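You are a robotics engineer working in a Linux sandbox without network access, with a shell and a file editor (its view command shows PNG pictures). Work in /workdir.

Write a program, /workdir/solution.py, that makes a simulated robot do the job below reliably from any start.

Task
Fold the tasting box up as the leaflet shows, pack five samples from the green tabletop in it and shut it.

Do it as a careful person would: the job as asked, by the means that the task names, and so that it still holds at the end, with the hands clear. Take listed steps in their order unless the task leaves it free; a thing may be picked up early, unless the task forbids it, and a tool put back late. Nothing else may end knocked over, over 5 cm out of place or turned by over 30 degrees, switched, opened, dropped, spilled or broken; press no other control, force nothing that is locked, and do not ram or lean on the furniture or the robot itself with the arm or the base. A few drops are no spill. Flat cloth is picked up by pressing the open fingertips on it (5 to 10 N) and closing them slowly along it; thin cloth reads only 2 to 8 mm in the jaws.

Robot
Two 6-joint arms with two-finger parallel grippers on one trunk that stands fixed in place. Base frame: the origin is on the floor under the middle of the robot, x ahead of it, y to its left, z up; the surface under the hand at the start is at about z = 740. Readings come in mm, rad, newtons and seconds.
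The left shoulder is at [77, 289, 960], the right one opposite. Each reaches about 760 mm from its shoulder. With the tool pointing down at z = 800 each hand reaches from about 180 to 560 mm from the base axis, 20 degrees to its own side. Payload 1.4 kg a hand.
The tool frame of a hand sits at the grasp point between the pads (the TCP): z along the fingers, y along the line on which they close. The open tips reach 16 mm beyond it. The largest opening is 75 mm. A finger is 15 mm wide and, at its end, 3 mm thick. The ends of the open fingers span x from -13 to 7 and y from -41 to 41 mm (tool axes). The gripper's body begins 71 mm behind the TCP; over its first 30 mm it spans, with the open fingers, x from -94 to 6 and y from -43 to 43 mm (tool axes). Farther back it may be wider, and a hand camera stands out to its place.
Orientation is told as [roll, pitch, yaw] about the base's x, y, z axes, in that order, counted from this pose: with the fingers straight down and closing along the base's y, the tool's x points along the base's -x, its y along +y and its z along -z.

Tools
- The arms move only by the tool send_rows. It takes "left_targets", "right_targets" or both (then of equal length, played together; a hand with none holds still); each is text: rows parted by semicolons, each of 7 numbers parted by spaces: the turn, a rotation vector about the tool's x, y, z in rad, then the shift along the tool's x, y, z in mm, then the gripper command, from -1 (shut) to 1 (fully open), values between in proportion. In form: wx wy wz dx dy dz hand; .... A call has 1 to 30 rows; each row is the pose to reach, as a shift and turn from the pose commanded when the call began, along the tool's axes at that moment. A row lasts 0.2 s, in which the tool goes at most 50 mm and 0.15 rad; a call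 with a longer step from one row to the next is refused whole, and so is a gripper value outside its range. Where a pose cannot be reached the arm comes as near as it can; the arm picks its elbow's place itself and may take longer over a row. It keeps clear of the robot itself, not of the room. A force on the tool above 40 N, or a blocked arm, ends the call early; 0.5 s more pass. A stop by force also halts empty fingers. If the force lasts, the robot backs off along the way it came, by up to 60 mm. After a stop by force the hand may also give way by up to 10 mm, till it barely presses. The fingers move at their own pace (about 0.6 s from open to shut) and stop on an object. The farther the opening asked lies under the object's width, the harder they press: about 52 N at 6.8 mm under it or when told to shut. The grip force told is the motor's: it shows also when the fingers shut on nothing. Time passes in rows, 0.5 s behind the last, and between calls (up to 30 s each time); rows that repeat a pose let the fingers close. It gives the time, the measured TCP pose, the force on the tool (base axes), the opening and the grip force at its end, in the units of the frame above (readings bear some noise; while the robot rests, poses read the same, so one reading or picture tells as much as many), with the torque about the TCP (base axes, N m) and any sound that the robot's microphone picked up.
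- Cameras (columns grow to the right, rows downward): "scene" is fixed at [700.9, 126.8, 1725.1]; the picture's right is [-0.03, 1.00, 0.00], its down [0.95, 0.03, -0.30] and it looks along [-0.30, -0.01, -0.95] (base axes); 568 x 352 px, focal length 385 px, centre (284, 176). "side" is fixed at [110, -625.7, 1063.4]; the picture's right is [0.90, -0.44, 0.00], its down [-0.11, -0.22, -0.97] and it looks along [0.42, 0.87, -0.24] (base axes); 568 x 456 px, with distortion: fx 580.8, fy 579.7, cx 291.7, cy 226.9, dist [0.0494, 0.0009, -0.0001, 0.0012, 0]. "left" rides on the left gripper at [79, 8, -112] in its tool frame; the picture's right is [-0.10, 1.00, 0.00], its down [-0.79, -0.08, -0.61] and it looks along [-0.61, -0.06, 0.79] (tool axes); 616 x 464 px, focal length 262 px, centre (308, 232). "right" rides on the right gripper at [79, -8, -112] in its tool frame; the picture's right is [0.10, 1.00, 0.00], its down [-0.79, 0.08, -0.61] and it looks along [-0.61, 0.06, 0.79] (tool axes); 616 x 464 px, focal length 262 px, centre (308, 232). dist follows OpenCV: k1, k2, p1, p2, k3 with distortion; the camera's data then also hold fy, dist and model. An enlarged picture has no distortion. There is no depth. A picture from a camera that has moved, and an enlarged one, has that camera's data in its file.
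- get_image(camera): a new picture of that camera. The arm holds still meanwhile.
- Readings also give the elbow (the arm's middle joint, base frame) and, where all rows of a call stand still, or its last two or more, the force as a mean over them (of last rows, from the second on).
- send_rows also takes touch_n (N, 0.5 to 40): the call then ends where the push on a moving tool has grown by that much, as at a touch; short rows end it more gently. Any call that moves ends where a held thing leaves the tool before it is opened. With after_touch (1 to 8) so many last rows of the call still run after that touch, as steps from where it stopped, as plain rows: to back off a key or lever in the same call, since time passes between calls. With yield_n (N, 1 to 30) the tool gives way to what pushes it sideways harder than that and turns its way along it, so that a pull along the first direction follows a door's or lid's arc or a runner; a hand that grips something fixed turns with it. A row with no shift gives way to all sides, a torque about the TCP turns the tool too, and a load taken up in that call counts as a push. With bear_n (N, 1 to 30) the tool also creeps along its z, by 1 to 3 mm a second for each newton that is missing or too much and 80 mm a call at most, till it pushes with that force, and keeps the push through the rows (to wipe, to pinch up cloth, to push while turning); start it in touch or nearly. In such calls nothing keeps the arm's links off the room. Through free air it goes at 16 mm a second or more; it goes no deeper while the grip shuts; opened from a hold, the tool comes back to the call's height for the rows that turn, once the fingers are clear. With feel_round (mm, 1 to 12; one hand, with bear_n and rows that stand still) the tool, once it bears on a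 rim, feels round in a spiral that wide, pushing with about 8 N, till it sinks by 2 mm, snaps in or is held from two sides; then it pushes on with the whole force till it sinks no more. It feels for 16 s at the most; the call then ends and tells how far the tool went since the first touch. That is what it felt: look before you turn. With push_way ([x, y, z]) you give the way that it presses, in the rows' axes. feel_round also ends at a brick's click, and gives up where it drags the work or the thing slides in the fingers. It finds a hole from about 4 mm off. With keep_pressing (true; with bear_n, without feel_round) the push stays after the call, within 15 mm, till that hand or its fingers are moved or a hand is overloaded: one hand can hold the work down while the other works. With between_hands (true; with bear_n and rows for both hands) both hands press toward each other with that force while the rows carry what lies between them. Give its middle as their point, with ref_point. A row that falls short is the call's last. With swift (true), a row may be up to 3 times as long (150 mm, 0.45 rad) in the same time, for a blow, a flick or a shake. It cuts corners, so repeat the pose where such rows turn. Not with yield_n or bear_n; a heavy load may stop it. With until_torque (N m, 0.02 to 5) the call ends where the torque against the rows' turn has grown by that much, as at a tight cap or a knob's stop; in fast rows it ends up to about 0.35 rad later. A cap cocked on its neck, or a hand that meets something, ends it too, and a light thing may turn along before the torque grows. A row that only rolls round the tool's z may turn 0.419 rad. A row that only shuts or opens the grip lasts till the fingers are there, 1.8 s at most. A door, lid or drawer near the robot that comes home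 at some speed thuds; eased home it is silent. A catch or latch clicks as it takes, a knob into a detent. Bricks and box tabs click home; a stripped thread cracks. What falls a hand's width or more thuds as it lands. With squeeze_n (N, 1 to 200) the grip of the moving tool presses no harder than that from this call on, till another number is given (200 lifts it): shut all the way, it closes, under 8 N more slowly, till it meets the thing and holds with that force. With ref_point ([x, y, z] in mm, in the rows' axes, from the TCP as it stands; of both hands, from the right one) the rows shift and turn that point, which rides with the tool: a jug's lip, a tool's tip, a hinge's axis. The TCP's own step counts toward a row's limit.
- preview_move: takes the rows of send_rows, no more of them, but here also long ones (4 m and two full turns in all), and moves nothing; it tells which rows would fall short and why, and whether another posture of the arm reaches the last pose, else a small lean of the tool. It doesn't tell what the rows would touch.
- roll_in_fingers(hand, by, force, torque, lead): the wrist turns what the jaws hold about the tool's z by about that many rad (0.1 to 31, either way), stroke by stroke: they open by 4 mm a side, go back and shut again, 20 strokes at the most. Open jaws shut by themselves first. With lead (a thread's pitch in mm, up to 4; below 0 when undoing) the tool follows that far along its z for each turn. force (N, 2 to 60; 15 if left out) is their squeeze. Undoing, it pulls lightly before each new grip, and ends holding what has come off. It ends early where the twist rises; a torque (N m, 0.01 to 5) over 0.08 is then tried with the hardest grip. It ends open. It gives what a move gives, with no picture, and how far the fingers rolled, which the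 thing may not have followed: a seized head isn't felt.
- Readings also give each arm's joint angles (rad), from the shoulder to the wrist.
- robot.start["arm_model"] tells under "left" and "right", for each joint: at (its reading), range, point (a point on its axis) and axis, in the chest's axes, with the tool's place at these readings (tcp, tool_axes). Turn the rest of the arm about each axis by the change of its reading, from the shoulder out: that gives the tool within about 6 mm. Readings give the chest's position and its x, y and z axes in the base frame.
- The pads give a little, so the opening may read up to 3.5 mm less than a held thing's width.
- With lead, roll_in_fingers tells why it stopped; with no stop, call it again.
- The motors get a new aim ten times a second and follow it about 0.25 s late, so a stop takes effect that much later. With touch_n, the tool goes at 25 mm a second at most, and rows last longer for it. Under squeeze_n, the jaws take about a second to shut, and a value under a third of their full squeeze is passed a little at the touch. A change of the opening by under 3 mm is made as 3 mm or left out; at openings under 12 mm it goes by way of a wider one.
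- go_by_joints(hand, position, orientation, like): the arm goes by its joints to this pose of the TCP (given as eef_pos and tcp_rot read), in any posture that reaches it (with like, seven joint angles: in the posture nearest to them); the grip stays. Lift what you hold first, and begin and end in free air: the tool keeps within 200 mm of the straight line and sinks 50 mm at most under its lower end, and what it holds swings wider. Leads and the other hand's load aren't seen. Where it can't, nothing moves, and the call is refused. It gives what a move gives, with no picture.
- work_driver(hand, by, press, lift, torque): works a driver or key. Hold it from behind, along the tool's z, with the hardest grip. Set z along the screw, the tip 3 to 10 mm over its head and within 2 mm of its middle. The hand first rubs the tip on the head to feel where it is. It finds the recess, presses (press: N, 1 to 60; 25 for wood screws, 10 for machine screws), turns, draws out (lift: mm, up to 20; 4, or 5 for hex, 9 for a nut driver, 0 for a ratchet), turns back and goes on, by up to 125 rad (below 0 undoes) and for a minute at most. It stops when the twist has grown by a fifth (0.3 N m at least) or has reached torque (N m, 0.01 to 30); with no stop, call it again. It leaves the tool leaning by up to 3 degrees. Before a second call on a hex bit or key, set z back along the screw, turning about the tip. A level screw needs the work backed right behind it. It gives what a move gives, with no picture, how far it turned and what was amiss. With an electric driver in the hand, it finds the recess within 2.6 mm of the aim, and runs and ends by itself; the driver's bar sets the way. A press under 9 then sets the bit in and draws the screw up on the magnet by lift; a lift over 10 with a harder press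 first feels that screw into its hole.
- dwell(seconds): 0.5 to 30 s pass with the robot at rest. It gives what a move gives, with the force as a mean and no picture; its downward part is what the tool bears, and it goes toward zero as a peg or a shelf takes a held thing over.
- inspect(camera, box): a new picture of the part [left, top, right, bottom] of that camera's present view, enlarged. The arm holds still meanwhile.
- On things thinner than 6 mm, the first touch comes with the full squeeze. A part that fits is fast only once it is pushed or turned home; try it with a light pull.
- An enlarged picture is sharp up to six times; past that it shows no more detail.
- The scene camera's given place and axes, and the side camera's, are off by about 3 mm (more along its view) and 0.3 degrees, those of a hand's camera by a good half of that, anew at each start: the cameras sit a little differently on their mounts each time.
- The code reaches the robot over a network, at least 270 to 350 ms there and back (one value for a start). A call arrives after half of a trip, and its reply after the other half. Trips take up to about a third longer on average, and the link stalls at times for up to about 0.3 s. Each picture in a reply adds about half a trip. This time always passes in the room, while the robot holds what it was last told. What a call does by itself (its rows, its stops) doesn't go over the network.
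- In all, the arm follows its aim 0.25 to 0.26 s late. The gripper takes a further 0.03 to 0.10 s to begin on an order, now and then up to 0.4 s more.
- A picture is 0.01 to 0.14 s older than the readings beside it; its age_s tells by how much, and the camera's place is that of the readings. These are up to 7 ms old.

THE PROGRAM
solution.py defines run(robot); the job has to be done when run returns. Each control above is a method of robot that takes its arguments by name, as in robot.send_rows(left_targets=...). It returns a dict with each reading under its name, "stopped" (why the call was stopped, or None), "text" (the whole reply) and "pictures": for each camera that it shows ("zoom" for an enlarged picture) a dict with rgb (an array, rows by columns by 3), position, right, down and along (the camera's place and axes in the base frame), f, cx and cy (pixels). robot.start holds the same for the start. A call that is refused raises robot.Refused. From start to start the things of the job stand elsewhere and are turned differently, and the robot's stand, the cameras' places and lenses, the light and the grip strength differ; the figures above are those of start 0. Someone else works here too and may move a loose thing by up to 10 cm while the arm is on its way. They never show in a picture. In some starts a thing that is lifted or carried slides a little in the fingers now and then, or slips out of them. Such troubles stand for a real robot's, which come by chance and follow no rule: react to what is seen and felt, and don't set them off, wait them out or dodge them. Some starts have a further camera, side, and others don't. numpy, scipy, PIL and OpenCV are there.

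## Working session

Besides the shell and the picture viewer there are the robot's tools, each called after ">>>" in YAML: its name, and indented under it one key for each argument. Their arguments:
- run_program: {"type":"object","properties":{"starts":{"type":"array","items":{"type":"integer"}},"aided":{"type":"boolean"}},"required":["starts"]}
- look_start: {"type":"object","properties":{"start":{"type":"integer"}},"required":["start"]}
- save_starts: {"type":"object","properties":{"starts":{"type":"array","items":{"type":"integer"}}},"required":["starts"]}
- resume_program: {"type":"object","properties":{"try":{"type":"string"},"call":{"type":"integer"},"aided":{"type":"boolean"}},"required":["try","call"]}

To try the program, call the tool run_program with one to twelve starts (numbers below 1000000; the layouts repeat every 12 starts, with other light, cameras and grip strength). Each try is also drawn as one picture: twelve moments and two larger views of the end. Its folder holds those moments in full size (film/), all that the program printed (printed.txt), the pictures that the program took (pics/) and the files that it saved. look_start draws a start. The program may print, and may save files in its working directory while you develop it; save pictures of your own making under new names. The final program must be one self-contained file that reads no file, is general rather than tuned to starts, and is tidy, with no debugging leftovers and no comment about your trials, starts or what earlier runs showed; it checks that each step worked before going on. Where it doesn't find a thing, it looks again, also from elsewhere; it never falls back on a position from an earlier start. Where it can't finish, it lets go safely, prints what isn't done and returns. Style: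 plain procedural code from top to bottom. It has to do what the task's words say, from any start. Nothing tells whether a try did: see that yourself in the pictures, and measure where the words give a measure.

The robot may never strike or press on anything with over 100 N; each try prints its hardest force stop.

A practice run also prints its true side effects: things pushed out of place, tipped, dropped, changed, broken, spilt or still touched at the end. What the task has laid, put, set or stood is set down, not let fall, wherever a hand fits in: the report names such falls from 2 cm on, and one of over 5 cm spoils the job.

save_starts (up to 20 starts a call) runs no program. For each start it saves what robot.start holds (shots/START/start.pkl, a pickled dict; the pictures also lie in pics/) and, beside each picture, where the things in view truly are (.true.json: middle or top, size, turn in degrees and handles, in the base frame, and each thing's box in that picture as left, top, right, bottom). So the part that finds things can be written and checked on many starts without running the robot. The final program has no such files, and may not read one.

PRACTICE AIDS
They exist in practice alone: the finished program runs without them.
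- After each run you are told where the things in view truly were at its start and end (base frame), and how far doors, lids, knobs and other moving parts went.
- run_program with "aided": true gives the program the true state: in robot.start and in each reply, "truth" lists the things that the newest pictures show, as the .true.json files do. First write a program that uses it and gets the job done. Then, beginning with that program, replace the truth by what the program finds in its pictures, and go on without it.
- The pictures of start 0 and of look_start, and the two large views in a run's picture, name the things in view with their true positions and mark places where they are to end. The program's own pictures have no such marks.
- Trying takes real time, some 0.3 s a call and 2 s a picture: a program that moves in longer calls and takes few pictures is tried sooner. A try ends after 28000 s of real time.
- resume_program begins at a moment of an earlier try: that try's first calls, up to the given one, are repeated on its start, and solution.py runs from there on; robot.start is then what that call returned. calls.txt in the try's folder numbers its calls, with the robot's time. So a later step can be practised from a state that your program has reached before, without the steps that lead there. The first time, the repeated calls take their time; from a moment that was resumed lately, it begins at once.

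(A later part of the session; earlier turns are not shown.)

View /tmp/m.png

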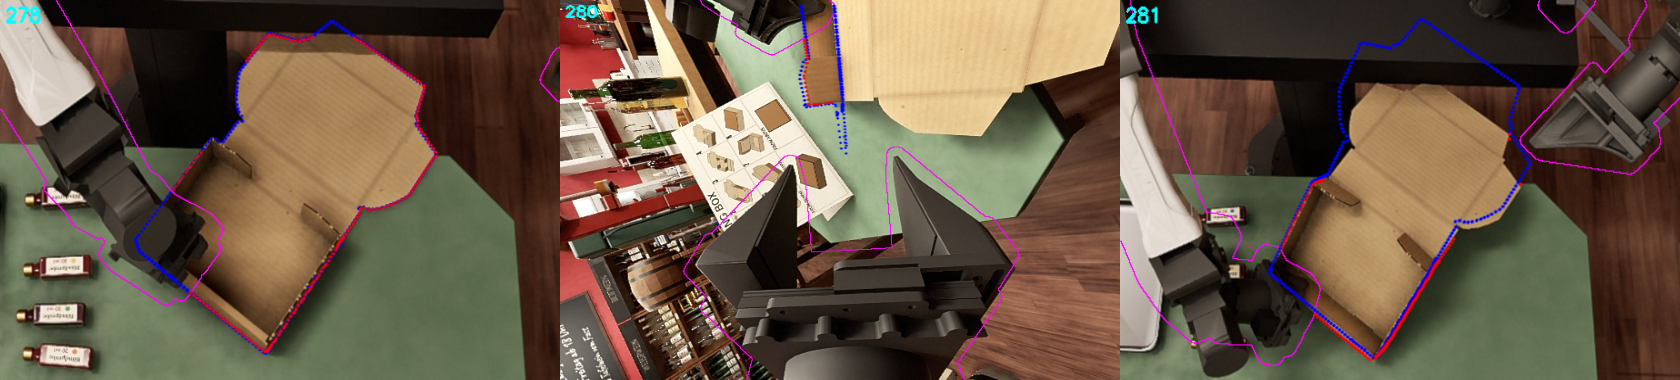

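```bash
cd /workdir; wc -l dev/final/*.py dev/z_dev.py; cat dev/final/a_kin.py dev/final/b_box.py
```

```text
  182 dev/final/a_kin.py
   94 dev/final/b_box.py
  199 dev/final/c_vision.py
  210 dev/final/d_motion.py
  249 dev/final/e_look.py
  459 dev/final/f_fold.py
  168 dev/final/g_lid.py
  251 dev/final/h_pack.py
   35 dev/final/i_run.py
  112 dev/z_dev.py
 1959 total
"""Folds the tasting box as its leaflet shows, packs five samples in it and shuts it.

Lengths are in mm. The box's frame has its origin under the middle of its floor, u along the front wall
(the 'near' end at -u, the 'far' end at +u), v from the front wall toward the lid, and z up.
"""
from types import SimpleNamespace

import cv2
import numpy as np
from scipy import ndimage
from scipy.optimize import least_squares
from scipy.spatial import cKDTree
from scipy.spatial.transform import Rotation

L, R = 'left', 'right'
SIGN = {L: 1.0, R: -1.0}
TABLE = 740.0
S = SimpleNamespace()


class Stuck(Exception):
    """A step that could not be done."""


# ---------------------------------------------------------------- poses

DOWN = np.diag([-1.0, 1.0, -1.0])
X, Y, Z = np.eye(3)


def pose(turn=None, place=(0, 0, 0)):
    T = np.eye(4)
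    if turn is not None:
        T[:3, :3] = turn
    T[:3, 3] = place
    return T


def shift(*by):
    return pose(None, np.hstack(by))


def inv(T):
    return pose(T[:3, :3].T, -T[:3, :3].T @ T[:3, 3])


def apply(T, points):
    return np.asarray(points, float) @ T[:3, :3].T + T[:3, 3]


def rot(axis, rad):
    x, y, z = axis
    K = np.array([[0, -z, y], [z, 0, -x], [-y, x, 0]])
    return np.eye(3) + np.sin(rad) * K + (1 - np.cos(rad)) * K @ K


def turn_about(point, axis, degrees):
    turn = rot(axis, np.radians(degrees))
    return pose(turn, point - turn @ point)


def from_vector(x):
    return pose(Rotation.from_rotvec(x[:3]).as_matrix(), x[3:6])


def turn_vector(T):
    return Rotation.from_matrix(T[:3, :3]).as_rotvec()


def blend(A, B, part, at=(0, 0, 0)):
    """The pose that far from A to B, with the tool's point `at` on a straight line."""
    turn = A[:3, :3] @ Rotation.from_rotvec(turn_vector(inv(A) @ B) * part).as_matrix()
    return pose(turn, (1 - part) * apply(A, at) + part * apply(B, at) - turn @ at)


def steps(A, B, mm, rad):
    D = inv(A) @ B
    return int(max(1, np.ceil(np.linalg.norm(D[:3, 3]) / mm), np.ceil(np.linalg.norm(turn_vector(D)) / rad)))


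# ---------------------------------------------------------------- the arms

JOINT_LOW = np.array([-2.583, -1.536, 0.035, -1.536, 0.035, -2.059])
JOINT_HIGH = np.array([3.019, 2.059, 3.054, 1.536, 3.107, 2.059])
JOINT_ZERO = np.array([0, 0, np.pi / 2, 0, np.pi / 2, 0])
JOINT_PLACES = np.array([[0, 0, 0], [20, 0, 0], [20, 0, 264], [265, 0, 324], [339, 0, 324], [339, 0, 324.0]])
TOOL_AT_ZERO = pose(rot(Y, np.pi / 2), (505.3, 0, 280))
LINK_KG = np.array([0, 1.47, 0.98, 0.47, 0.4, 0.7])


def arm_base(hand):
    return np.array([60, 300 * SIGN[hand], 960])


def chain(hand, q):
    """The tool's pose for these joint angles, and a point and the direction of each joint's axis."""
    s = SIGN[hand]
    T, places, axes = shift(arm_base(hand)), [], []
    for place, axis, rad in zip(JOINT_PLACES, (-s * Z, Y, Y, Y, s * Z, -s * X), q - JOINT_ZERO):
        places.append(apply(T, place))
        axes.append(T[:3, :3] @ axis)
        T = T @ turn_about(place, axis, np.degrees(rad))
    return T @ TOOL_AT_ZERO, np.array(places), np.array(axes)


def jacobian(hand, q):
    T, places, axes = chain(hand, q)
    return np.vstack([np.cross(axes, T[:3, 3] - places).T, axes.T])


def weight_torques(hand, q):
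    T, places, axes = chain(hand, q)
    middles = np.vstack([places[0], (places[1:4] + places[2:5]) / 2, places[4] + np.outer([10, 80], T[:3, 2])])
    levers = np.cumsum((LINK_KG[:, None] * middles)[::-1], 0)[::-1] - np.cumsum(LINK_KG[::-1])[::-1, None] * places
    return (np.cross(levers, -9.81e-3 * Z) * axes).sum(1)


def solve_joints(hand, T):
    """Elbow-up joint angles for a tool pose, and how far (rad, or mm / 100) they stay within the arm's limits."""
    s = SIGN[hand]
    wrist = T[:3, 3] - 166.3 * T[:3, 2] - 44 * T[:3, 0] - arm_base(hand)
    bearing = np.arctan2(wrist[1], wrist[0])
    turn = rot(Z, -bearing) @ T[:3, :3]
    swing = np.arcsin(np.clip(turn[1, 2], -1, 1))
    pitch = (np.arctan2(-turn[2, 2], turn[0, 2]) + np.pi / 2) % (2 * np.pi) - np.pi / 2
    x = rot(Z, -swing) @ rot(Y, -pitch) @ turn[:, 0]
    out, up = np.hypot(*wrist[:2]) - 20 - 74 * np.cos(pitch), wrist[2] + 74 * np.sin(pitch)
    upper, fore, span = 264.0, np.hypot(245, 60), np.hypot(out, up)
    bend = np.arccos(np.clip((span ** 2 - upper ** 2 - fore ** 2) / (2 * upper * fore), -1, 1))
    shoulder = np.arctan2(out, up) - np.arctan2(fore * np.sin(bend), upper + fore * np.cos(bend))
    elbow = bend + np.arctan2(60, 245)
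    q = np.array([-s * bearing, shoulder, elbow, pitch - shoulder - elbow + np.pi / 2, np.pi / 2 + s * swing,
                  -s * np.arctan2(x[1], -x[2])])
    return q, min((q - JOINT_LOW).min(), (JOINT_HIGH - q).min(), (upper + fore - span) / 100)


# What sets the true hand apart from its reading, in mrad and mm: joint offsets, sag per N m of weight,
# backlash, the place of the arm's base, and the camera's place on its mount.
USUAL_ERRORS = np.r_[np.zeros(6), 0, 1, 1, 8, 17, 0, -3.7, -1.2, -0.8, -0.8, -0.8, -0.5, 0, -19, 0, 0, 0, -3, np.zeros(6)]
ERROR_SPREAD = np.r_[8, 10, 10, 30, 30, 30, 0.01, 1, 1, 5, 10, 0.01, [1] * 6, 8, 10, 8, 12, 10, 6, [3] * 3, [1.7] * 3]


def true_tool(hand, q, drag=0, errors=None):
    """Where the tool truly is at these joint readings; drag (-1 to 1) is the way each motor last pulled."""
    e = S.arm[hand].errors if errors is None else errors
    T = chain(hand, q + (e[:6] + e[6:12] * weight_torques(hand, q) + e[12:18] * drag) / 1000)[0]
    return shift(arm_base(hand)) @ from_vector(np.r_[e[18:21] / 1000, e[21:24]]) @ shift(-arm_base(hand)) @ T


def joints_for(hand, T):
    """The joint readings at which the tool truly has this pose, and their margin."""
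    aim = T
    for _ in range(2):
        aim = aim @ inv(true_tool(hand, solve_joints(hand, aim)[0])) @ T
    return solve_joints(hand, aim)


def read_pose(reply, hand):
    turn = Rotation.from_euler('xyz', reply[hand + '_tcp_rot']).as_matrix() @ DOWN
    return pose(turn, reply[hand + '_eef_pos'])


# ---------------------------------------------------------------- the hands' shape, in the tool's frame

TIP = np.array([-3.0, 0, 16])


def fingertip(side, width):
    return TIP + (0, side * width / 2, 0)


def block(xs, ys, zs):
    return np.array([(x, y, z) for x in xs for y in ys for z in zs], float)


def hand_parts(width):
    """The corners of convex parts: two fingers, their carriages, the body, the motor and the camera."""
    finger = np.vstack([block((-13, 7), (0, 3), [16]), block((-94, 6), (0, 23), [-49])])
    carriage = block((-94, 6), (0, 25), (-49, -65))
    parts = [(part + (0, width / 2, 0)) * (1, side, 1) for part in (finger, carriage) for side in (1, -1)]
    return parts + [block((-94, 6), (-43, 43), (-62, -80)), block((-74, -14), (-30, 30), (-80, -150)),
                    block((64, 94), (-22, 22), (-96, -128))]
# ---------------------------------------------------------------- the box and the samples

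CARD = 3.0
NEAR, FAR = -1, 1
END = {NEAR: 'near', FAR: 'far'}
SIDE_U, SIDE_HEIGHT, EAR_V, WALL_V, LID_V, FLAP_V = 96.5, 51.0, 73.3, 76.5, 127.7, 270.2


def mirrored(points):
    return points + [(-u, v) for u, v in points[::-1]]


def make_panels():
    """name: (parent, a point of the crease, the crease's axis, outline), in the flat blank."""
    panels = {
        'floor': (None, None, None, mirrored([(96.5, -76.5), (96.5, 76.5)])),
        'front': ('floor', -WALL_V * Y, -X, mirrored([(96.5, -76.5), (97.6, -82), (97.6, -127.5)])),
        'top': ('front', -127.5 * Y, -X, mirrored([(93.6, -127.5), (93.6, -134.3)])),
        'inner': ('top', -134.3 * Y, -X, mirrored([(93.5, -134.3), (90.7, -182.5), (70.5, -182.5), (68.8, -185.4),
                                                   (37.2, -185.4), (35.5, -182.5)])),
        'back': ('floor', WALL_V * Y, X, mirrored([(96.3, 76.5), (96.3, 127.7)])),
        'lid': ('back', LID_V * Y, X, mirrored([(92.2, 127.7), (92.2, 270.2)])),
        'flap': ('lid', FLAP_V * Y, X, mirrored([(86.8, 270.2), (75.3, 312.4)])),
    }
    side = np.array([(96.5, -73.3), (147.3, -73.3), (147.3, 73.3), (96.5, 73.3)])
    ear = np.array([(99.5, 73.3), (145.3, 73.3), (145.3, 112.5), (135.2, 131.8), (99.5, 131.8)])
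    wing = np.array([(92.2, 134), (100.5, 135.5), (109, 141), (117.5, 151), (126, 164), (134.6, 180.7),
                     (134.6, 246.7), (92.2, 263)])
    for s, end in END.items():
        panels[end + ' side'] = ('floor', s * SIDE_U * X, -s * Y, side * (s, 1))
        panels[end + ' front ear'] = (end + ' side', -EAR_V * Y, -X, ear * (s, -1))
        panels[end + ' back ear'] = (end + ' side', EAR_V * Y, X, ear * (s, 1))
        panels[end + ' wing'] = ('lid', s * 92.2 * X, -s * Y, wing * (s, 1))
    return panels


PANELS = make_panels()
CREASES = list(PANELS)[1:]
PLACE = ('x', 'y', 'yaw')


def frame_of(thing):
    """The frame of a box or sample: a dict of x, y, yaw, and perhaps z, tilt, roll and a tip about the front edge."""
    turn = rot(Z, np.radians(thing['yaw'])) @ rot(X, np.radians(thing.get('tilt', 0)))
    turn = turn @ rot(Y, np.radians(thing.get('roll', 0)))
    return pose(turn, (thing['x'], thing['y'], TABLE + thing.get('z', 0))) @ turn_about(-78 * Y, X, thing.get('tip', 0))


def distance(a, b):
    return np.hypot(a['x'] - b['x'], a['y'] - b['y'])


def panel_frames(box):
    """Each panel's frame; the box's dict also holds the creases' angles under the panels' names."""
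    frames = {'floor': frame_of(box) @ shift(0, 0, CARD / 2)}
    for name, (parent, point, axis, _) in PANELS.items():
        if parent:
            frames[name] = frames[parent] @ turn_about(point, axis, box.get(name, 0))
    return frames


def make_shape(plates, frames, is_thing, is_ground):
    """A thing made of plates (part, outline, lowest z, highest z), with points on their edges and inside them."""
    layers, rim, inside = [], [], []
    names = list(dict.fromkeys(plate[0] for plate in plates))
    for name, outline, low, high in plates:
        part, outline = names.index(name), np.array(outline, float)
        following = np.roll(outline, -1, 0)
        edges = [(np.r_[a, z], np.r_[b, z]) for z in (low, high) for a, b in zip(outline, following)]
        layers += [(part, np.c_[outline, [z] * len(outline)]) for z in np.linspace(low, high, 2 + int(high - low) // 2)]
        for a, b in edges:
            length = np.linalg.norm(b - a)
            count = int(length / 5)
            rim += [np.r_[part, a + (b - a) * (k + 0.5) / count, (b - a) / length] for k in range(count)]
        pitch = max(6.0, np.ptp(outline, axis=0).min() / 5)
        grid = [np.arange(a + pitch / 2, b, pitch) for a, b in zip(outline.min(0), outline.max(0))]
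        inside += [(part, u, v, (low + high) / 2) for u in grid[0] for v in grid[1]
                   if cv2.pointPolygonTest(outline.astype(np.float32), (u, v), False) > 0]
    return SimpleNamespace(names=names, frames=frames, layers=layers, rim=np.array(rim), inside=np.array(inside),
                           is_thing=is_thing, is_ground=is_ground)


BOX = make_shape([(name, panel[3], -CARD / 2, CARD / 2) for name, panel in PANELS.items()], panel_frames,
                 lambda view: view.card, lambda view: view.green + view.wood)
SAMPLE = make_shape([('body', mirrored([(11.5, -19), (11.5, 41)]), 1, 21), ('body', mirrored([(6, -42), (6, -19)]), 6, 16)],
                    lambda sample: {'body': frame_of(sample)}, lambda view: view.clear - view.green,
                    lambda view: view.green)


def placed(shape, thing, rows):
    """Points of the shape, given as rows of (part, u, v, z), in the base frame."""
    frames = shape.frames(thing)
    T = np.array([frames[name] for name in shape.names])[rows[:, 0].astype(int)]
    return np.einsum('nij,nj->ni', T[:, :3, :3], rows[:, 1:4]) + T[:, :3, 3]
```

```bash
cd /workdir; cat dev/final/c_vision.py
```

```text
# ---------------------------------------------------------------- pictures

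def ramp(x, low, high):
    return np.clip((x - low) / (high - low), 0, 1)


def log_colours(rgb):
    rgb = cv2.GaussianBlur(rgb.astype(np.float32), (0, 0), 0.8) + 4
    return np.log(rgb[..., :2] / rgb[..., 1:]), rgb.max(2)


def colour_cast(rgb):
    """The colour that this camera gives to grey: the point from which green, card and wood fan out."""
    colours, brightness = log_colours(rgb)
    counts = np.histogram2d(*colours[brightness > 50].T, bins=200, range=[(-1, 1)] * 2)[0]
    a, b = np.meshgrid(*[np.linspace(-0.6, 0.6, 121)] * 2, indexing='ij')
    hue, depth = np.degrees(np.arctan2(b, a)), np.hypot(a, b)
    fan = np.exp(-((a - 0.03) ** 2 + (b - 0.03) ** 2) / 0.003) - 0.5 * ((hue > 145) | (hue < 5)) * ramp(depth, 0.03, 0.1)
    for way, low, high in ((122, 0.12, 0.35), (59, 0.22, 0.55), (30, 0.25, 0.6)):
        fan += np.exp(-(depth * np.radians(hue - way) / 0.04) ** 2) * (depth > low) * (depth < high)
    score = cv2.filter2D(np.sqrt(counts), -1, fan, borderType=cv2.BORDER_CONSTANT)[60:140, 60:140]
    return (np.array(np.unravel_index(score.argmax(), score.shape)) - 39.5) / 100


def camera_pose(picture):
    turn = Rotation.from_matrix(np.c_[picture['right'], picture['down'], picture['along']]).as_matrix()
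    return pose(turn, picture['position'])


def make_view(picture, cast):
    """A picture with its camera's pose, and how much each pixel looks like card, tabletop and wood."""
    rgb, f, centre = picture['rgb'], picture['f'], np.array([picture['cx'], picture['cy']]) - 0.5
    if picture.get('dist') is not None:
        lens, plain = (np.array([[f, 0, centre[0]], [0, fy, centre[1]], [0, 0, 1]]) for fy in (picture['fy'], f))
        rgb = cv2.undistort(rgb, lens, np.array(picture['dist'], float), None, plain)
    colours, brightness = log_colours(rgb)
    colours -= cast.astype(np.float32)
    hue = np.degrees(np.arctan2(colours[..., 1], colours[..., 0]))
    depth = np.linalg.norm(colours, axis=2)

    def like(a, b, c, d, least):
        return ramp(hue, a, b) * ramp(hue, d, c) * ramp(depth, least, 2 * least) * ramp(brightness, 22, 45)

    return SimpleNamespace(camera=camera_pose(picture), f=f, centre=centre, colours=colours, clear=np.ones_like(depth),
                           card=like(40, 48, 82, 94, 0.08), green=like(86, 98, 150, 170, 0.045),
                           wood=like(8, 16, 36, 44, 0.1))


def project(view, points):
    """Pixels of points in the base frame; those behind the camera fall far outside the picture."""
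    p = apply(inv(view.camera), points)
    return np.where(p[..., 2:] > 5, view.centre + view.f * p[..., :2] / np.maximum(p[..., 2:], 5), -9999.0)


def on_plane(view, pixels, z):
    """The points at this height over the table that these pixels show."""
    rays = np.c_[(pixels - view.centre) / view.f, np.ones(len(pixels))] @ view.camera[:3, :3].T
    return view.camera[:3, 3] + rays * (TABLE + z - view.camera[2, 3]) / np.minimum(rays[:, 2:], -1e-3)


def blank_out(view, parts, margin):
    """Takes the pixels that these convex parts cover out of the view."""
    mask = np.zeros(view.card.shape, np.uint8)
    for part in parts:
        pixels = project(view, part)
        if pixels.min() > -9000:
            cv2.fillConvexPoly(mask, cv2.convexHull(np.clip(pixels, -9000, 9000).astype(np.int32)), 1)
    clear = ndimage.distance_transform_edt(mask == 0) > margin if mask.any() else 1
    for image in (view.card, view.green, view.wood, view.clear):
        image *= clear


def values(image, pixels):
    return ndimage.map_coordinates(image, [pixels[..., 1], pixels[..., 0]], order=1)


def silhouette(view, shape, thing, scale=2):
    mask = np.zeros([int(scale * n) for n in view.card.shape], np.uint8)
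    frames = shape.frames(thing)
    for part, outline in shape.layers:
        p = apply(inv(view.camera) @ frames[shape.names[part]], outline)
        if p[:, 2].min() < 10:
            cut = []
            for a, b in zip(p, np.roll(p, -1, 0)):
                cut += [a] * bool(a[2] >= 10)
                if (a[2] >= 10) != (b[2] >= 10):
                    cut.append(a + (b - a) * (10 - a[2]) / (b[2] - a[2]))
            p = np.array(cut)
        if len(p):
            pixels = (view.centre + view.f * p[:, :2] / p[:, 2:] + 0.5) * scale - 0.5
            cv2.fillPoly(mask, [np.round(pixels * 8).astype(np.int32)], 1, shift=3)
    return mask


def outline_points(view, shape, thing):
    """The shape's rim points that lie on its outline in this view, their pixels and their outward directions."""
    rim = shape.rim
    pixels = project(view, placed(shape, thing, rim))
    along = project(view, placed(shape, thing, rim[:, :4] + np.c_[0 * rim[:, 0], rim[:, 4:]])) - pixels
    length = np.linalg.norm(along, axis=1)
    normals = along[:, ::-1] * (1, -1) / np.maximum(length, 1e-6)[:, None]
    probes = pixels[:, None] + np.array([-4, -1.5, 1.5, 3, 5, -3, -5])[:, None] * normals[:, None]
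    covered = values(silhouette(view, shape, thing), (probes + 0.5) * 2 - 0.5) > 0
    plus = covered[:, :2].all(1) & ~covered[:, 2:5].any(1)
    minus = covered[:, 2:4].all(1) & ~covered[:, [1, 5, 6]].any(1)
    in_picture = ((pixels > 6) & (pixels < np.array(view.card.shape[::-1]) - 7)).all(1)
    keep = (plus | minus) & in_picture & (length > 0.1)
    return rim[keep], pixels[keep], (normals * np.where(plus, 1, -1)[:, None])[keep]


def find_edges(view, shape, thing, reach):
    """For points of the outline: where the thing meets the ground, within `reach` pixels across the outline."""
    rim, pixels, normals = outline_points(view, shape, thing)
    offsets = np.arange(-reach - 4, reach + 4.1, 0.5)
    lines = pixels[:, None] + offsets[:, None] * normals[:, None]
    within = ndimage.uniform_filter1d(values(shape.is_thing(view), lines), 5, axis=1)[:, 2:-14]
    beyond = ndimage.uniform_filter1d(values(shape.is_ground(view), lines), 5, axis=1)[:, 14:-2]
    score = within * beyond * (1 - 0.3 * np.abs(offsets[8:-8]) / reach)
    score = ndimage.gaussian_filter1d(score, 2, axis=1)
    best, rows = score.argmax(1), np.arange(len(rim))[:, None]
    window = lines[rows, best[:, None] + np.arange(17)]
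    colours = np.stack([values(view.colours[..., k], window) for k in (0, 1)], -1)
    inner, outer = colours[:, :3].mean(1, keepdims=True), colours[:, -3:].mean(1, keepdims=True)
    share = np.clip(((colours - outer) * (inner - outer)).sum(2) / (((inner - outer) ** 2).sum(2) + 1e-6), 0, 1)
    edge = offsets[best + 8] + (share.sum(1) - 8.5) / 2
    found = score.max(1, initial=0) > 0.35
    return rim[found], normals[found], (pixels + edge[:, None] * normals)[found]


def refine(views, shape, thing, spread, reaches=(16, 10, 6, 4, 3)):
    """Fits the entries of `thing` named in `spread` (how far each may be off) to its outline. Also their covariance."""
    names, thing = list(spread), dict(thing)
    prior, weights = np.array([thing.get(name, 0.0) for name in names]), 1 / np.array(list(spread.values())) ** 2
    x = prior.copy()
    for reach in reaches:
        edges = [find_edges(view, shape, thing, reach) for view in views]

        def misses(x):
            guess = {**thing, **dict(zip(names, x))}
            return np.concatenate([((project(view, placed(shape, guess, rim)) - goals) * normals).sum(1)
                                   for view, (rim, normals, goals) in zip(views, edges)])

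        miss = misses(x)
        J = np.array([(misses(x + 0.01 * step) - miss) / 0.01 for step in np.eye(len(x))]).T
        change = np.zeros(len(x))
        for scale in np.geomspace(reach, max(0.7, reach / 5), 6):
            w = 0.25 / (1 + ((miss + J @ change) / scale) ** 2) ** 2
            information = J.T @ (w[:, None] * J) + np.diag(weights)
            change = -np.linalg.solve(information, J.T @ (w * miss) + weights * (x - prior))
        x = x + change
        thing.update(zip(names, x.tolist()))
    return thing, np.linalg.inv(information)


def agreement(views, shape, thing):
    """How many points of the outline the pictures bear out, and how many they contradict."""
    good = bad = 0
    for view in views:
        rim, pixels, normals = outline_points(view, shape, thing)
        own, ground = shape.is_thing(view), shape.is_ground(view)
        across = normals * np.clip(3.5 * view.f / apply(inv(view.camera), placed(shape, thing, rim))[:, 2:], 3.5, 8)
        within, beyond = pixels - across, pixels + across
        good += ((values(own, within) > 0.5) & (values(ground, beyond) > 0.5)).sum()
        bad += ((values(ground, within) > 0.5) | ((values(view.card, beyond) > 0.5) & (shape is BOX))).sum()
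    return int(good), int(bad)


def search(views, shape, thing, mm, degrees):
    """The place within that distance and turn at which the thing covers most of its colour and least of the ground."""
    evidence = [ndimage.uniform_filter(shape.is_thing(view) - 1.5 * shape.is_ground(view), 5) for view in views]
    thing = dict(thing)
    while True:
        count = int(np.clip(mm / 12, 4, 20))
        grid = np.stack(np.meshgrid(*[np.linspace(-mm, mm, 2 * count + 1)] * 2, [0]), -1).reshape(-1, 3)
        best = []
        for yaw in thing['yaw'] + np.linspace(-degrees, degrees, 2 * int(np.clip(degrees / 6, 3, 30)) + 1):
            points = placed(shape, {**thing, 'yaw': yaw}, shape.inside)[None] + grid[:, None]
            score = sum(values(e, project(view, points)).sum(1) for view, e in zip(views, evidence))
            score -= np.linalg.norm(grid, axis=1) / 50 + abs(yaw - thing['yaw']) / 20
            best.append((score.max(), yaw, *grid[score.argmax()]))
        _, thing['yaw'], dx, dy, _ = max(best)
        thing['x'] += dx
        thing['y'] += dy
        if mm < 25:
            return thing
        mm, degrees = 20, 6


def scan(views, box, name, angles):
    """The angle of this crease at which the box's silhouette fits the pictures best."""
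    evidence = [cv2.resize(view.card - view.green - view.wood, None, fx=0.5, fy=0.5, interpolation=cv2.INTER_AREA)
                for view in views]

    def score(angle):
        masks = [silhouette(view, BOX, {**box, name: angle}, 0.5) for view in views]
        covered = sum((e[:len(m), :m.shape[1]] * m).sum() for e, m in zip(evidence, masks))
        return covered - abs(angle - box.get(name, 0)) / 2

    return float(max(angles, key=score))
```

```bash
cd /workdir; cat dev/final/d_motion.py
```

```text
# ---------------------------------------------------------------- moving
# Rows are queued for each arm and then played together. Each command lies beyond the pose that is wanted
# by what the joints' friction and the wanted push will take up in the soft joints.

STIFFNESS = np.array([80, 80, 80, 10, 10, 10.0])
FRICTION = np.array([5, 7.3, 7.2, 9, 9.3, 10.8]) / 1000
FRICTION_PER_LOAD, SAG_PER_LOAD = 0.11, np.array([0, 0, 0.05, 0.02, 0, 0])
CORNERS = np.vstack(hand_parts(75))


class Halted(Stuck):
    """A move that ended early or cannot be made."""


def begin(robot):
    S.robot, S.reply, S.arm, S.heard, S.grip = robot, robot.start, {}, '', None
    for hand in SIGN:
        command = read_pose(robot.start, hand)
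        S.arm[hand] = SimpleNamespace(command=command, errors=USUAL_ERRORS, width=75.0,
                                      mount=inv(command) @ camera_pose(robot.start['pictures'][hand]))
        forget_rows(hand)
        S.arm[hand].lost = False


def forget_rows(hand):
    arm = S.arm[hand]
    arm.command = read_pose(S.reply, hand)
    arm.aim, arm.joints, arm.rows, arm.lost = here(hand), joints_now(hand)[0], [], True
    arm.push, arm.slip, arm.trim = np.zeros(6), np.zeros(6), np.zeros(3)


def joints_now(hand):
    """The joint readings, and the way each motor pulls (-1 to 1)."""
    q = solve_joints(hand, read_pose(S.reply, hand))[0]
    return q, np.tanh((solve_joints(hand, S.arm[hand].command)[0] - q) / 0.005)


def here(hand):
    return true_tool(hand, *joints_now(hand))


def opening(hand):
    return S.reply[hand + '_gripper_width']


def room_behind(T):
    """How far a hand in this pose stays ahead of the robot's trunk."""
    x, _, z = apply(T, CORNERS).T
    return (x - np.interp(z, (875, 910), (164, 129))).min()


def reachable(hand, T, margin=0.03):
    q, spare = joints_for(hand, T)
    return spare > margin and room_behind(chain(hand, q)[0]) > 100 * margin


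def wrench(T, force, point):
    """A force at a point (both in the base frame) as force and torque at the TCP of pose T."""
    return np.r_[force, np.cross(point - T[:3, 3], force)]


def glide(hand, T=None, mm=30, rad=0.13, push=None, width=None, rows=1, at=TIP):
    """Queues a straight move of the tool's point `at`, in steps of mm and rad, building up a force there or a wrench."""
    arm = S.arm[hand]
    T = arm.aim if T is None else T
    push = np.zeros(6) if push is None else wrench(T, push, apply(T, at)) if len(push) == 3 else push
    arm.width = arm.width if width is None else width
    count = max(rows, steps(arm.aim, T, mm, rad))
    for part in np.arange(1, count + 1) / count:
        q, margin = joints_for(hand, shift(arm.trim) @ blend(arm.aim, T, part, at))
        if margin < -0.02:
            raise Halted(f'the {hand} hand cannot reach there')
        arm.slip, arm.joints = np.clip(arm.slip + (q - arm.joints) / 0.004, -1, 1), q
        torques, weight = jacobian(hand, q).T @ (arm.push + (push - arm.push) * part) / 1000, weight_torques(hand, q)
        friction = FRICTION + FRICTION_PER_LOAD * np.abs(weight - torques) / STIFFNESS - arm.errors[12:18] / 1000
        command = chain(hand, q + friction * arm.slip + (torques - SAG_PER_LOAD * weight) / STIFFNESS)[0]
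        last, command = last_row(hand), shift(max(0, -room_behind(command)), 0, 0) @ command
        pieces = steps(last, command, 48, 0.145)
        arm.rows += [(blend(last, command, (k + 1) / pieces), arm.width) for k in range(pieces)]
    arm.aim, arm.push = T, push


def last_row(hand):
    arm = S.arm[hand]
    return arm.rows[-1][0] if arm.rows else arm.command


def wait(hand, count, width=None):
    arm = S.arm[hand]
    arm.width = arm.width if width is None else width
    arm.rows += [(last_row(hand), arm.width)] * count


def together():
    """Makes the rows that are queued next begin at the same time for both hands."""
    count = max(len(arm.rows) for arm in S.arm.values())
    for hand, arm in S.arm.items():
        wait(hand, count - len(arm.rows))


def play(squeeze=None):
    """Sends all queued rows."""
    while any(arm.rows for arm in S.arm.values()):
        arms = {hand: arm for hand, arm in S.arm.items() if arm.rows}
        count, call = min(30, max(len(arm.rows) for arm in arms.values())), {}
        for hand, arm in arms.items():
            rows, arm.rows = (arm.rows + arm.rows[-1:] * count)[:count], arm.rows[count:]
            moves = [(inv(arm.command) @ T, np.clip(width / 37.5 - 1, -1, 1)) for T, width in rows]
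            call[hand + '_targets'] = ';'.join(' '.join(f'{x:.5f}' for x in (*turn_vector(T), *T[:3, 3], grip))
                                               for T, grip in moves)
            arm.command = rows[-1][0]
        S.reply = S.robot.send_rows(**call, **({'squeeze_n': squeeze} if squeeze else {}))
        S.heard += str(S.reply.get('heard', ''))
        if S.reply['stopped'] or any('out of reach' in key for key in S.reply):
            for hand in arms:
                forget_rows(hand)
            raise Halted(S.reply['stopped'] or 'a pose was out of reach')


def dwell(seconds):
    play()
    S.reply = S.robot.dwell(seconds=seconds)


def settle(hand):
    """In free air: trims the commands till the readings show the fingertips at their aim."""
    arm = S.arm[hand]
    for _ in range(4):
        wait(hand, 2)
        play()
        miss = apply(arm.aim, TIP) - apply(here(hand), TIP)
        if np.linalg.norm(miss) < 2.5 or joints_for(hand, shift(arm.trim + miss) @ arm.aim)[1] < 0.01:
            return
        arm.trim = arm.trim + 0.7 * miss
        glide(hand)


def tip_height(T):
    return apply(T, TIP)[2] - TABLE


def rise(hand, height, mm=25):
    """Queues a move straight up, or as far up as the arm gets, till the fingertips are that high."""
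    start = S.arm[hand].aim
    for up in np.arange(height - tip_height(start), 0, -10):
        if joints_for(hand, shift(0, 0, up) @ start)[1] > 0:
            return glide(hand, shift(0, 0, up) @ start, mm)


def regain(hand):
    """After a halt the commanded pose is unknown: commands the present one anew."""
    arm = S.arm[hand]
    play()
    command = chain(hand, joints_for(hand, arm.aim)[0])[0]
    S.reply = S.robot.go_by_joints(hand=hand, position=command[:3, 3].tolist(),
                                   orientation=Rotation.from_matrix(command[:3, :3] @ DOWN).as_euler('xyz').tolist())
    arm.command, arm.slip, arm.lost = command, np.zeros(6), False


def swing(hand, T, width=None):
    """Queues a move by the joints, along which the fingertips sink no lower than on a straight line."""
    start = S.arm[hand].aim
    a, (b, margin) = joints_for(hand, start)[0], joints_for(hand, T)
    if margin < -0.02:
        raise Halted(f'the {hand} hand cannot reach there')
    count = max(steps(start, T, 42, 0.135), int(np.abs(b - a).max() / 0.135) + 1)
    for part in np.arange(1, count + 1) / count:
        P = true_tool(hand, a + (b - a) * part)
        up = max(0, tip_height(start) * (1 - part) + tip_height(T) * part - tip_height(P))
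        clear = shift(max(0, min(30, room_behind(start), room_behind(T)) - room_behind(P)), 0, up) @ P
        glide(hand, clear if joints_for(hand, clear)[1] > 0 else P, 50, 0.15, width=width)
    S.arm[hand].aim = T


def travel(hand, T, height=90, width=None):
    """Queues a move to T through free air, with the fingertips at least that high on the way."""
    rise(hand, height)
    S.arm[hand].trim = np.zeros(3)
    if S.arm[hand].lost:
        regain(hand)
    over = next((P for P in (shift(0, 0, up) @ T for up in np.arange(height - tip_height(T), 0, -10))
                 if joints_for(hand, P)[1] > 0.02), T)
    swing(hand, over, width)
    if over is not T:
        glide(hand, T)


def leaning(yaw, lean):
    """A tool that points down, turned by yaw, with its top leaning by (x, y) degrees."""
    return Rotation.from_rotvec([-lean[1], lean[0], 0], degrees=True).as_matrix() @ rot(Z, np.radians(yaw)) @ DOWN


def tool(point, yaw=0, lean=(0, 0), at=TIP, frame=None):
    """The pose with the tool's point `at` on a point of the box's frame."""
    return (frame_of(S.box) if frame is None else frame) @ pose(leaning(yaw, lean), point) @ shift(-np.asarray(at))


def lean_to_reach(hand, pose_for, least=0):
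    """The least lean toward the robot, in degrees, at which the hand reaches pose_for(lean) with some to spare."""
    return next((lean for lean in range(least, 46, 2) if reachable(hand, pose_for(lean), 0.06)), least)


def way(*vector):
    """A vector along the box's axes, in the base frame."""
    return frame_of(S.box)[:3, :3] @ vector


def park(hand, height=190, out=0):
    s = SIGN[hand]
    travel(hand, tool((280, (480 + out) * s, 195), 40 * s, frame=shift(0, 0, TABLE)), height, 75)
```

```bash
cd /workdir; cat dev/final/e_look.py
```

```text
# ---------------------------------------------------------------- looking

def limb(a, b, radius):
    ball = np.vstack([np.eye(3), -np.eye(3), block(*[(-0.58, 0.58)] * 3)]) * radius
    return np.vstack([a + ball, b + ball])


def robot_parts(hand, own_camera=False):
    """The convex parts of this hand and arm where they are now."""
    parts = [apply(here(hand), part) for part in hand_parts(opening(hand))]
    if own_camera:
        return parts[:-1]
    joints = chain(hand, joints_now(hand)[0])[1]
    return parts + [limb(a, b, 48) for a, b in zip(joints[1:4], joints[2:5])]


def take(camera, around=None):
    """A view from that camera without the robot in it, enlarged around these points if any are given."""
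    for hand, arm in S.arm.items():
        wait(hand, 2 * bool(arm.rows))
    play()
    if around is None:
        S.reply = {**S.reply, **S.robot.get_image(camera=camera)}
        picture = S.reply['pictures'][camera]
    else:
        size, pixels = np.array(S.lens[camera].size), project(S.lens[camera], around)
        half = size / 2 * np.clip((np.ptp(pixels, axis=0) / size).max(), 1 / 5, 1)
        middle = np.clip((pixels.min(0) + pixels.max(0)) / 2, half, size - half)
        part = [int(x) for x in (*(middle - half), *(middle + half))]
        S.reply = {**S.reply, **S.robot.inspect(camera=camera, box=part)}
        picture = S.reply['pictures']['zoom']
    view = make_view(picture, S.lens[camera].cast)
    view.camera = hand_camera(camera, *joints_now(camera)) if camera in SIGN else S.lens[camera].camera
    blank_out(view, [part for hand in SIGN for part in robot_parts(hand, hand == camera)], 7)
    return view


def note_lenses(pictures):
    S.lens = {}
    for camera in ('scene', L, R):
        picture = pictures[camera]
        S.lens[camera] = SimpleNamespace(cast=colour_cast(picture['rgb']), camera=camera_pose(picture), f=picture['f'],
                                         centre=np.array([picture['cx'], picture['cy']]), size=picture['rgb'].shape[1::-1])


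def hand_camera(hand, q, drag=0, errors=None):
    e = S.arm[hand].errors if errors is None else errors
    return true_tool(hand, q, drag, e) @ S.arm[hand].mount @ from_vector(np.r_[e[24:27] / 1000, e[27:30]])


def surroundings(shape, thing, margin):
    points = placed(shape, thing, shape.rim[::4])
    return np.vstack([points + offset for offset in margin * np.array([X, Y, -X, -Y])])


def borne_out(views, shape, thing, least):
    good, bad = agreement(views, shape, thing)
    return good >= least and bad < 0.25 * good


def find_blank():
    """The flat blank's place, as the scene camera shows it. Its size there puts the camera's height right."""
    for out in (0, 70, -40):
        for hand in SIGN:
            park(hand, out=out)
        S.overview = take('scene')
        for degrees in (45, 180):
            box = search([S.overview], BOX, dict(dict.fromkeys(CREASES, 0.0), x=430, y=90, yaw=0, tip=0), 260, degrees)
            box = refine([S.overview], BOX, box, dict(x=20, y=20, z=15, yaw=6), (8, 5, 3, 3))[0]
            if borne_out([S.overview], BOX, box, 120):
                view = take('scene', surroundings(BOX, box, 25))
                box = refine([view], BOX, box, dict(x=8, y=8, z=15, yaw=2), (8, 4, 3))[0]
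                S.overview.camera = S.lens['scene'].camera = shift(0, 0, -box.pop('z')) @ view.camera
                return box
    raise Stuck('the blank was not found')


def look(*hands, unsure=()):
    """Finds the box anew, by the scene camera and these hands' cameras; the creases in `unsure` may have any angle."""
    views = [take(hand) for hand in hands]
    for attempt in range(3):
        if attempt == 2:
            let_go()
            for hand in SIGN:
                park(hand)
            views = []
        views.append(take('scene', surroundings(BOX, S.box, 130 if attempt else 30)))
        box = search(views, BOX, S.box, 130 * attempt, 40 * attempt) if attempt else S.box
        spread = dict(x=12, y=12, yaw=5, **{name: 4 for name in CREASES + ['tip'] if box[name] > 1})
        box = refine(views, BOX, box, spread, (16, 10, 6))[0]
        for name in unsure:
            box[name] = scan(views, box, name, np.arange(0, 101, 5))
            spread[name] = 8
        box = refine(views, BOX, box, spread, (8, 5, 3))[0]
        if borne_out(views, BOX, box, 60):
            moved, S.box = distance(box, S.box), box
            return moved
    raise Stuck('the box was lost from sight')


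# ---------------------------------------------------------------- the table and what lies on it

MAP = np.stack(np.meshgrid(np.arange(150, 850, 2.0), np.arange(-520, 560, 2.0), indexing='ij'), -1)


def from_above(view, image, z):
    """An image of the view as a map of the plane at this height over the table."""
    pixels = project(view, np.dstack([MAP, np.full(MAP.shape[:2], TABLE + z)])).astype(np.float32)
    return cv2.remap(image.astype(np.float32), pixels[..., 0], pixels[..., 1], cv2.INTER_LINEAR)


def large_parts(mask, width, area):
    labels = ndimage.label(ndimage.binary_opening(mask, np.ones((3, 3)), width // 4))[0]
    return (np.bincount(labels.ravel())[labels] * 4 > area) & (labels > 0)


def survey(view):
    """Notes the tabletop's outline, and the large things on it that are to be kept clear of."""
    green = large_parts(from_above(view, view.green, 0) > 0.5, 8, 6000)
    corners = cv2.boxPoints(cv2.minAreaRect(MAP[green].astype(np.float32)))
    cut = [a + (b - a) * 85 / np.linalg.norm(b - a) for k in (1, -1) for a, b in zip(corners, np.roll(corners, k, 0))]
    S.table = cv2.convexHull(np.vstack([MAP[green], cut]).astype(np.float32))
    cells = np.argwhere(green)[:, ::-1]
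    hull = cv2.convexHull(np.vstack([cells, cells + (0, 75)]).astype(np.int32))
    inside = cv2.fillConvexPoly(np.zeros(green.shape, np.uint8), hull, 1) > 0
    other = view.clear * (1 - view.green) * (ndimage.binary_dilation(silhouette(view, BOX, S.box, 1), iterations=3) == 0)
    S.covered = large_parts(inside & (from_above(view, other, 0) > 0.5), 44, 9000)
    S.fixtures = MAP[S.covered & ~ndimage.binary_erosion(S.covered)]


def within_table(point):
    """How far inside the tabletop's outline this point lies."""
    return cv2.pointPolygonTest(S.table, (float(point[0]), float(point[1])), True)


def over_table(u, v, box=None):
    return within_table(apply(frame_of(box or S.box), (u, v, 0)))


def spot_samples(view):
    """The samples that this view shows on the green tabletop."""
    ground = from_above(view, view.green + view.card, 14)
    other = from_above(view, view.clear, 14) - ground
    a, b = np.meshgrid(*[np.arange(-60, 61, 2.0)] * 2, indexing='ij')
    yaws, scores = np.arange(-90, 90, 10), []
    for yaw in np.radians(yaws):
        u, v = np.abs(a * np.cos(yaw) + b * np.sin(yaw)), np.abs(b * np.cos(yaw) - a * np.sin(yaw))
        core, ring = (u < 10) & (v < 30), (u < 26) & (v < 58) & ((u > 19) | (v > 50))
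        inside, around = cv2.filter2D(other, -1, core / core.sum()), cv2.filter2D(ground, -1, ring / ring.sum())
        scores.append((inside + around) * (inside > 0.55) * (around > 0.76))
    best, found = np.max(scores, 0) * ~ndimage.binary_dilation(S.covered, iterations=5), []
    while best.max() > 0:
        i, j = np.unravel_index(best.argmax(), best.shape)
        fits = [refine([view], SAMPLE, dict(x=MAP[i, j, 0], y=MAP[i, j, 1], yaw=yaws[np.argmax(scores, 0)[i, j]] + turn),
                       dict(x=10, y=10, yaw=10), (6, 4, 3))[0] for turn in (0, 180)]
        sample = max(fits, key=lambda fit: np.subtract(*agreement([view], SAMPLE, fit)))
        local = apply(inv(frame_of(sample)), np.dstack([MAP, 0 * best]))
        best[(np.abs(local[..., 0]) < 22) & (np.abs(local[..., 1]) < 60)] = best[i, j] = 0
        if within_table(MAP[i, j]) > 0 and borne_out([view], SAMPLE, sample, 10):
            found.append(sample)
    return found


def find_samples(count):
    """Finds that many samples on the tabletop by the scene camera; if it misses one, the right hand's camera looks too."""
    S.samples = []
    for spot in (None, (330, -200), (430, -120), (400, -330), (360, -40)):
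        if spot:
            travel(R, tool((*spot, 230), 0, (-30, 0), frame=shift(0, 0, TABLE)), 230)
        for view in [take('scene', block((200, 760), (-380, 80), [TABLE]))] + ([take(R)] if spot else []):
            for sample in spot_samples(view):
                u, v, _ = apply(inv(frame_of(S.box)), (sample['x'], sample['y'], 0))
                if (abs(u) > SIDE_U or abs(v) > WALL_V) and all(distance(sample, other) > 20 for other in S.samples):
                    S.samples.append(sample)
        if len(S.samples) >= count:
            return
    if not S.samples:
        raise Stuck('no sample was found on the tabletop')


def room_around(box, height=60):
    """The least distance from the box's parts under this height to the samples and the other things on the table."""
    points = placed(BOX, box, BOX.rim[::5])
    things = np.vstack([S.fixtures] + [placed(SAMPLE, sample, SAMPLE.rim)[:, :2] for sample in S.samples] + [(0, 0)])
    return cKDTree(things).query(points[points[:, 2] < TABLE + height, :2])[0].min()


# ---------------------------------------------------------------- calibration

def sighting_poses(hand, count):
    """Poses of unlike postures from which this hand's camera sees much of the flat blank's outline."""
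    random, lens = np.random.default_rng(0), S.lens[hand]
    outline = placed(BOX, S.box, outline_points(S.overview, BOX, S.box)[0])
    poses, joints = [], []
    while len(poses) < 12 * count:
        x, y, z, yaw, lean_x, lean_y = random.uniform((220, -100, 75, -130, -45, -45), (560, 380, 200, 130, 45, 45))
        T = tool((x, y, z), yaw, (lean_x, lean_y), frame=shift(0, 0, TABLE))
        hull = apply(T, CORNERS)
        if hull[:, 0].max() > S.box['x'] + 150 or hull[:, 2].min() < TABLE + 55 or room_behind(T) < 35:
            continue
        q, margin = solve_joints(hand, T)
        pixels = project(SimpleNamespace(camera=T @ S.arm[hand].mount, f=lens.f, centre=lens.centre), outline)
        seen = ((pixels > 20) & (pixels < np.array(lens.size) * (0.97, 0.52))).all(1)
        if margin > 0.12 and seen.mean() > 0.35 and np.hypot(x - 280, y + 480 * SIGN[hand]) > 330:
            poses.append(T)
            joints.append(q)
    apart = np.linalg.norm((np.array(joints)[:, None] - joints) * (2, 1.5, 1.5, 1, 1.5, 0.7), axis=2)
    chosen = [int(np.argmin(apart.sum(1)))]
    while len(chosen) < count:
        chosen.append(int(apart[chosen].min(0).argmax()))
    for k in range(1, count):
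        chosen[k:] = sorted(chosen[k:], key=lambda i: apart[chosen[k - 1], i])
    return [poses[i] for i in chosen]


def fit_errors(hand, sightings):
    """The arm's errors that best explain where its camera was found to be; also each sighting's misfit."""
    def misfits(scaled):
        errors, rows = USUAL_ERRORS + scaled * ERROR_SPREAD, []
        for q, drag, camera, weight in sightings:
            T = inv(frame_of(S.box)) @ hand_camera(hand, q, drag, errors) @ inv(camera) @ frame_of(S.box)
            rows.append(weight @ np.r_[T[:3, 3], np.degrees(turn_vector(T))])
        return np.array(rows)

    fit = least_squares(lambda x: np.r_[np.arcsinh(misfits(x).ravel() / 2) * 2, x],
                        (S.arm[hand].errors - USUAL_ERRORS) / ERROR_SPREAD, max_nfev=6)
    return USUAL_ERRORS + fit.x * ERROR_SPREAD, np.linalg.norm(misfits(fit.x), axis=1)


def calibrate(hand):
    """Learns the arm's errors from looks at the flat blank. Tells whether they fit together."""
    arm, sightings, misfit = S.arm[hand], [], None
    for T in sighting_poses(hand, 14):
        travel(hand, T, 75)
        wait(hand, 1)
        view = take(hand)
        q, drag = joints_now(hand)
        box = search([view], BOX, S.box, 40, 9) if len(sightings) < 4 else S.box
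        box, spread = refine([view], BOX, box, dict(x=25, y=25, z=20, tilt=4, roll=4, yaw=5), (24, 16, 10, 6, 4, 3))
        if borne_out([view], BOX, box, 60):
            axes = np.eye(6)
            axes[:3, :3] = frame_of(S.box)[:3, :3].T
            spread = axes @ spread @ axes.T + np.diag([0.4, 0.4, 0.4, 0.1, 0.1, 0.1]) ** 2
            sightings.append((q, drag, frame_of(S.box) @ inv(frame_of(box)) @ view.camera,
                              np.linalg.cholesky(np.linalg.inv(spread)).T))
            arm.errors, misfit = fit_errors(hand, sightings)
            arm.aim = true_tool(hand, arm.joints)
    park(hand, 120)
    return len(sightings) >= 8 and np.median(misfit) < 4
```

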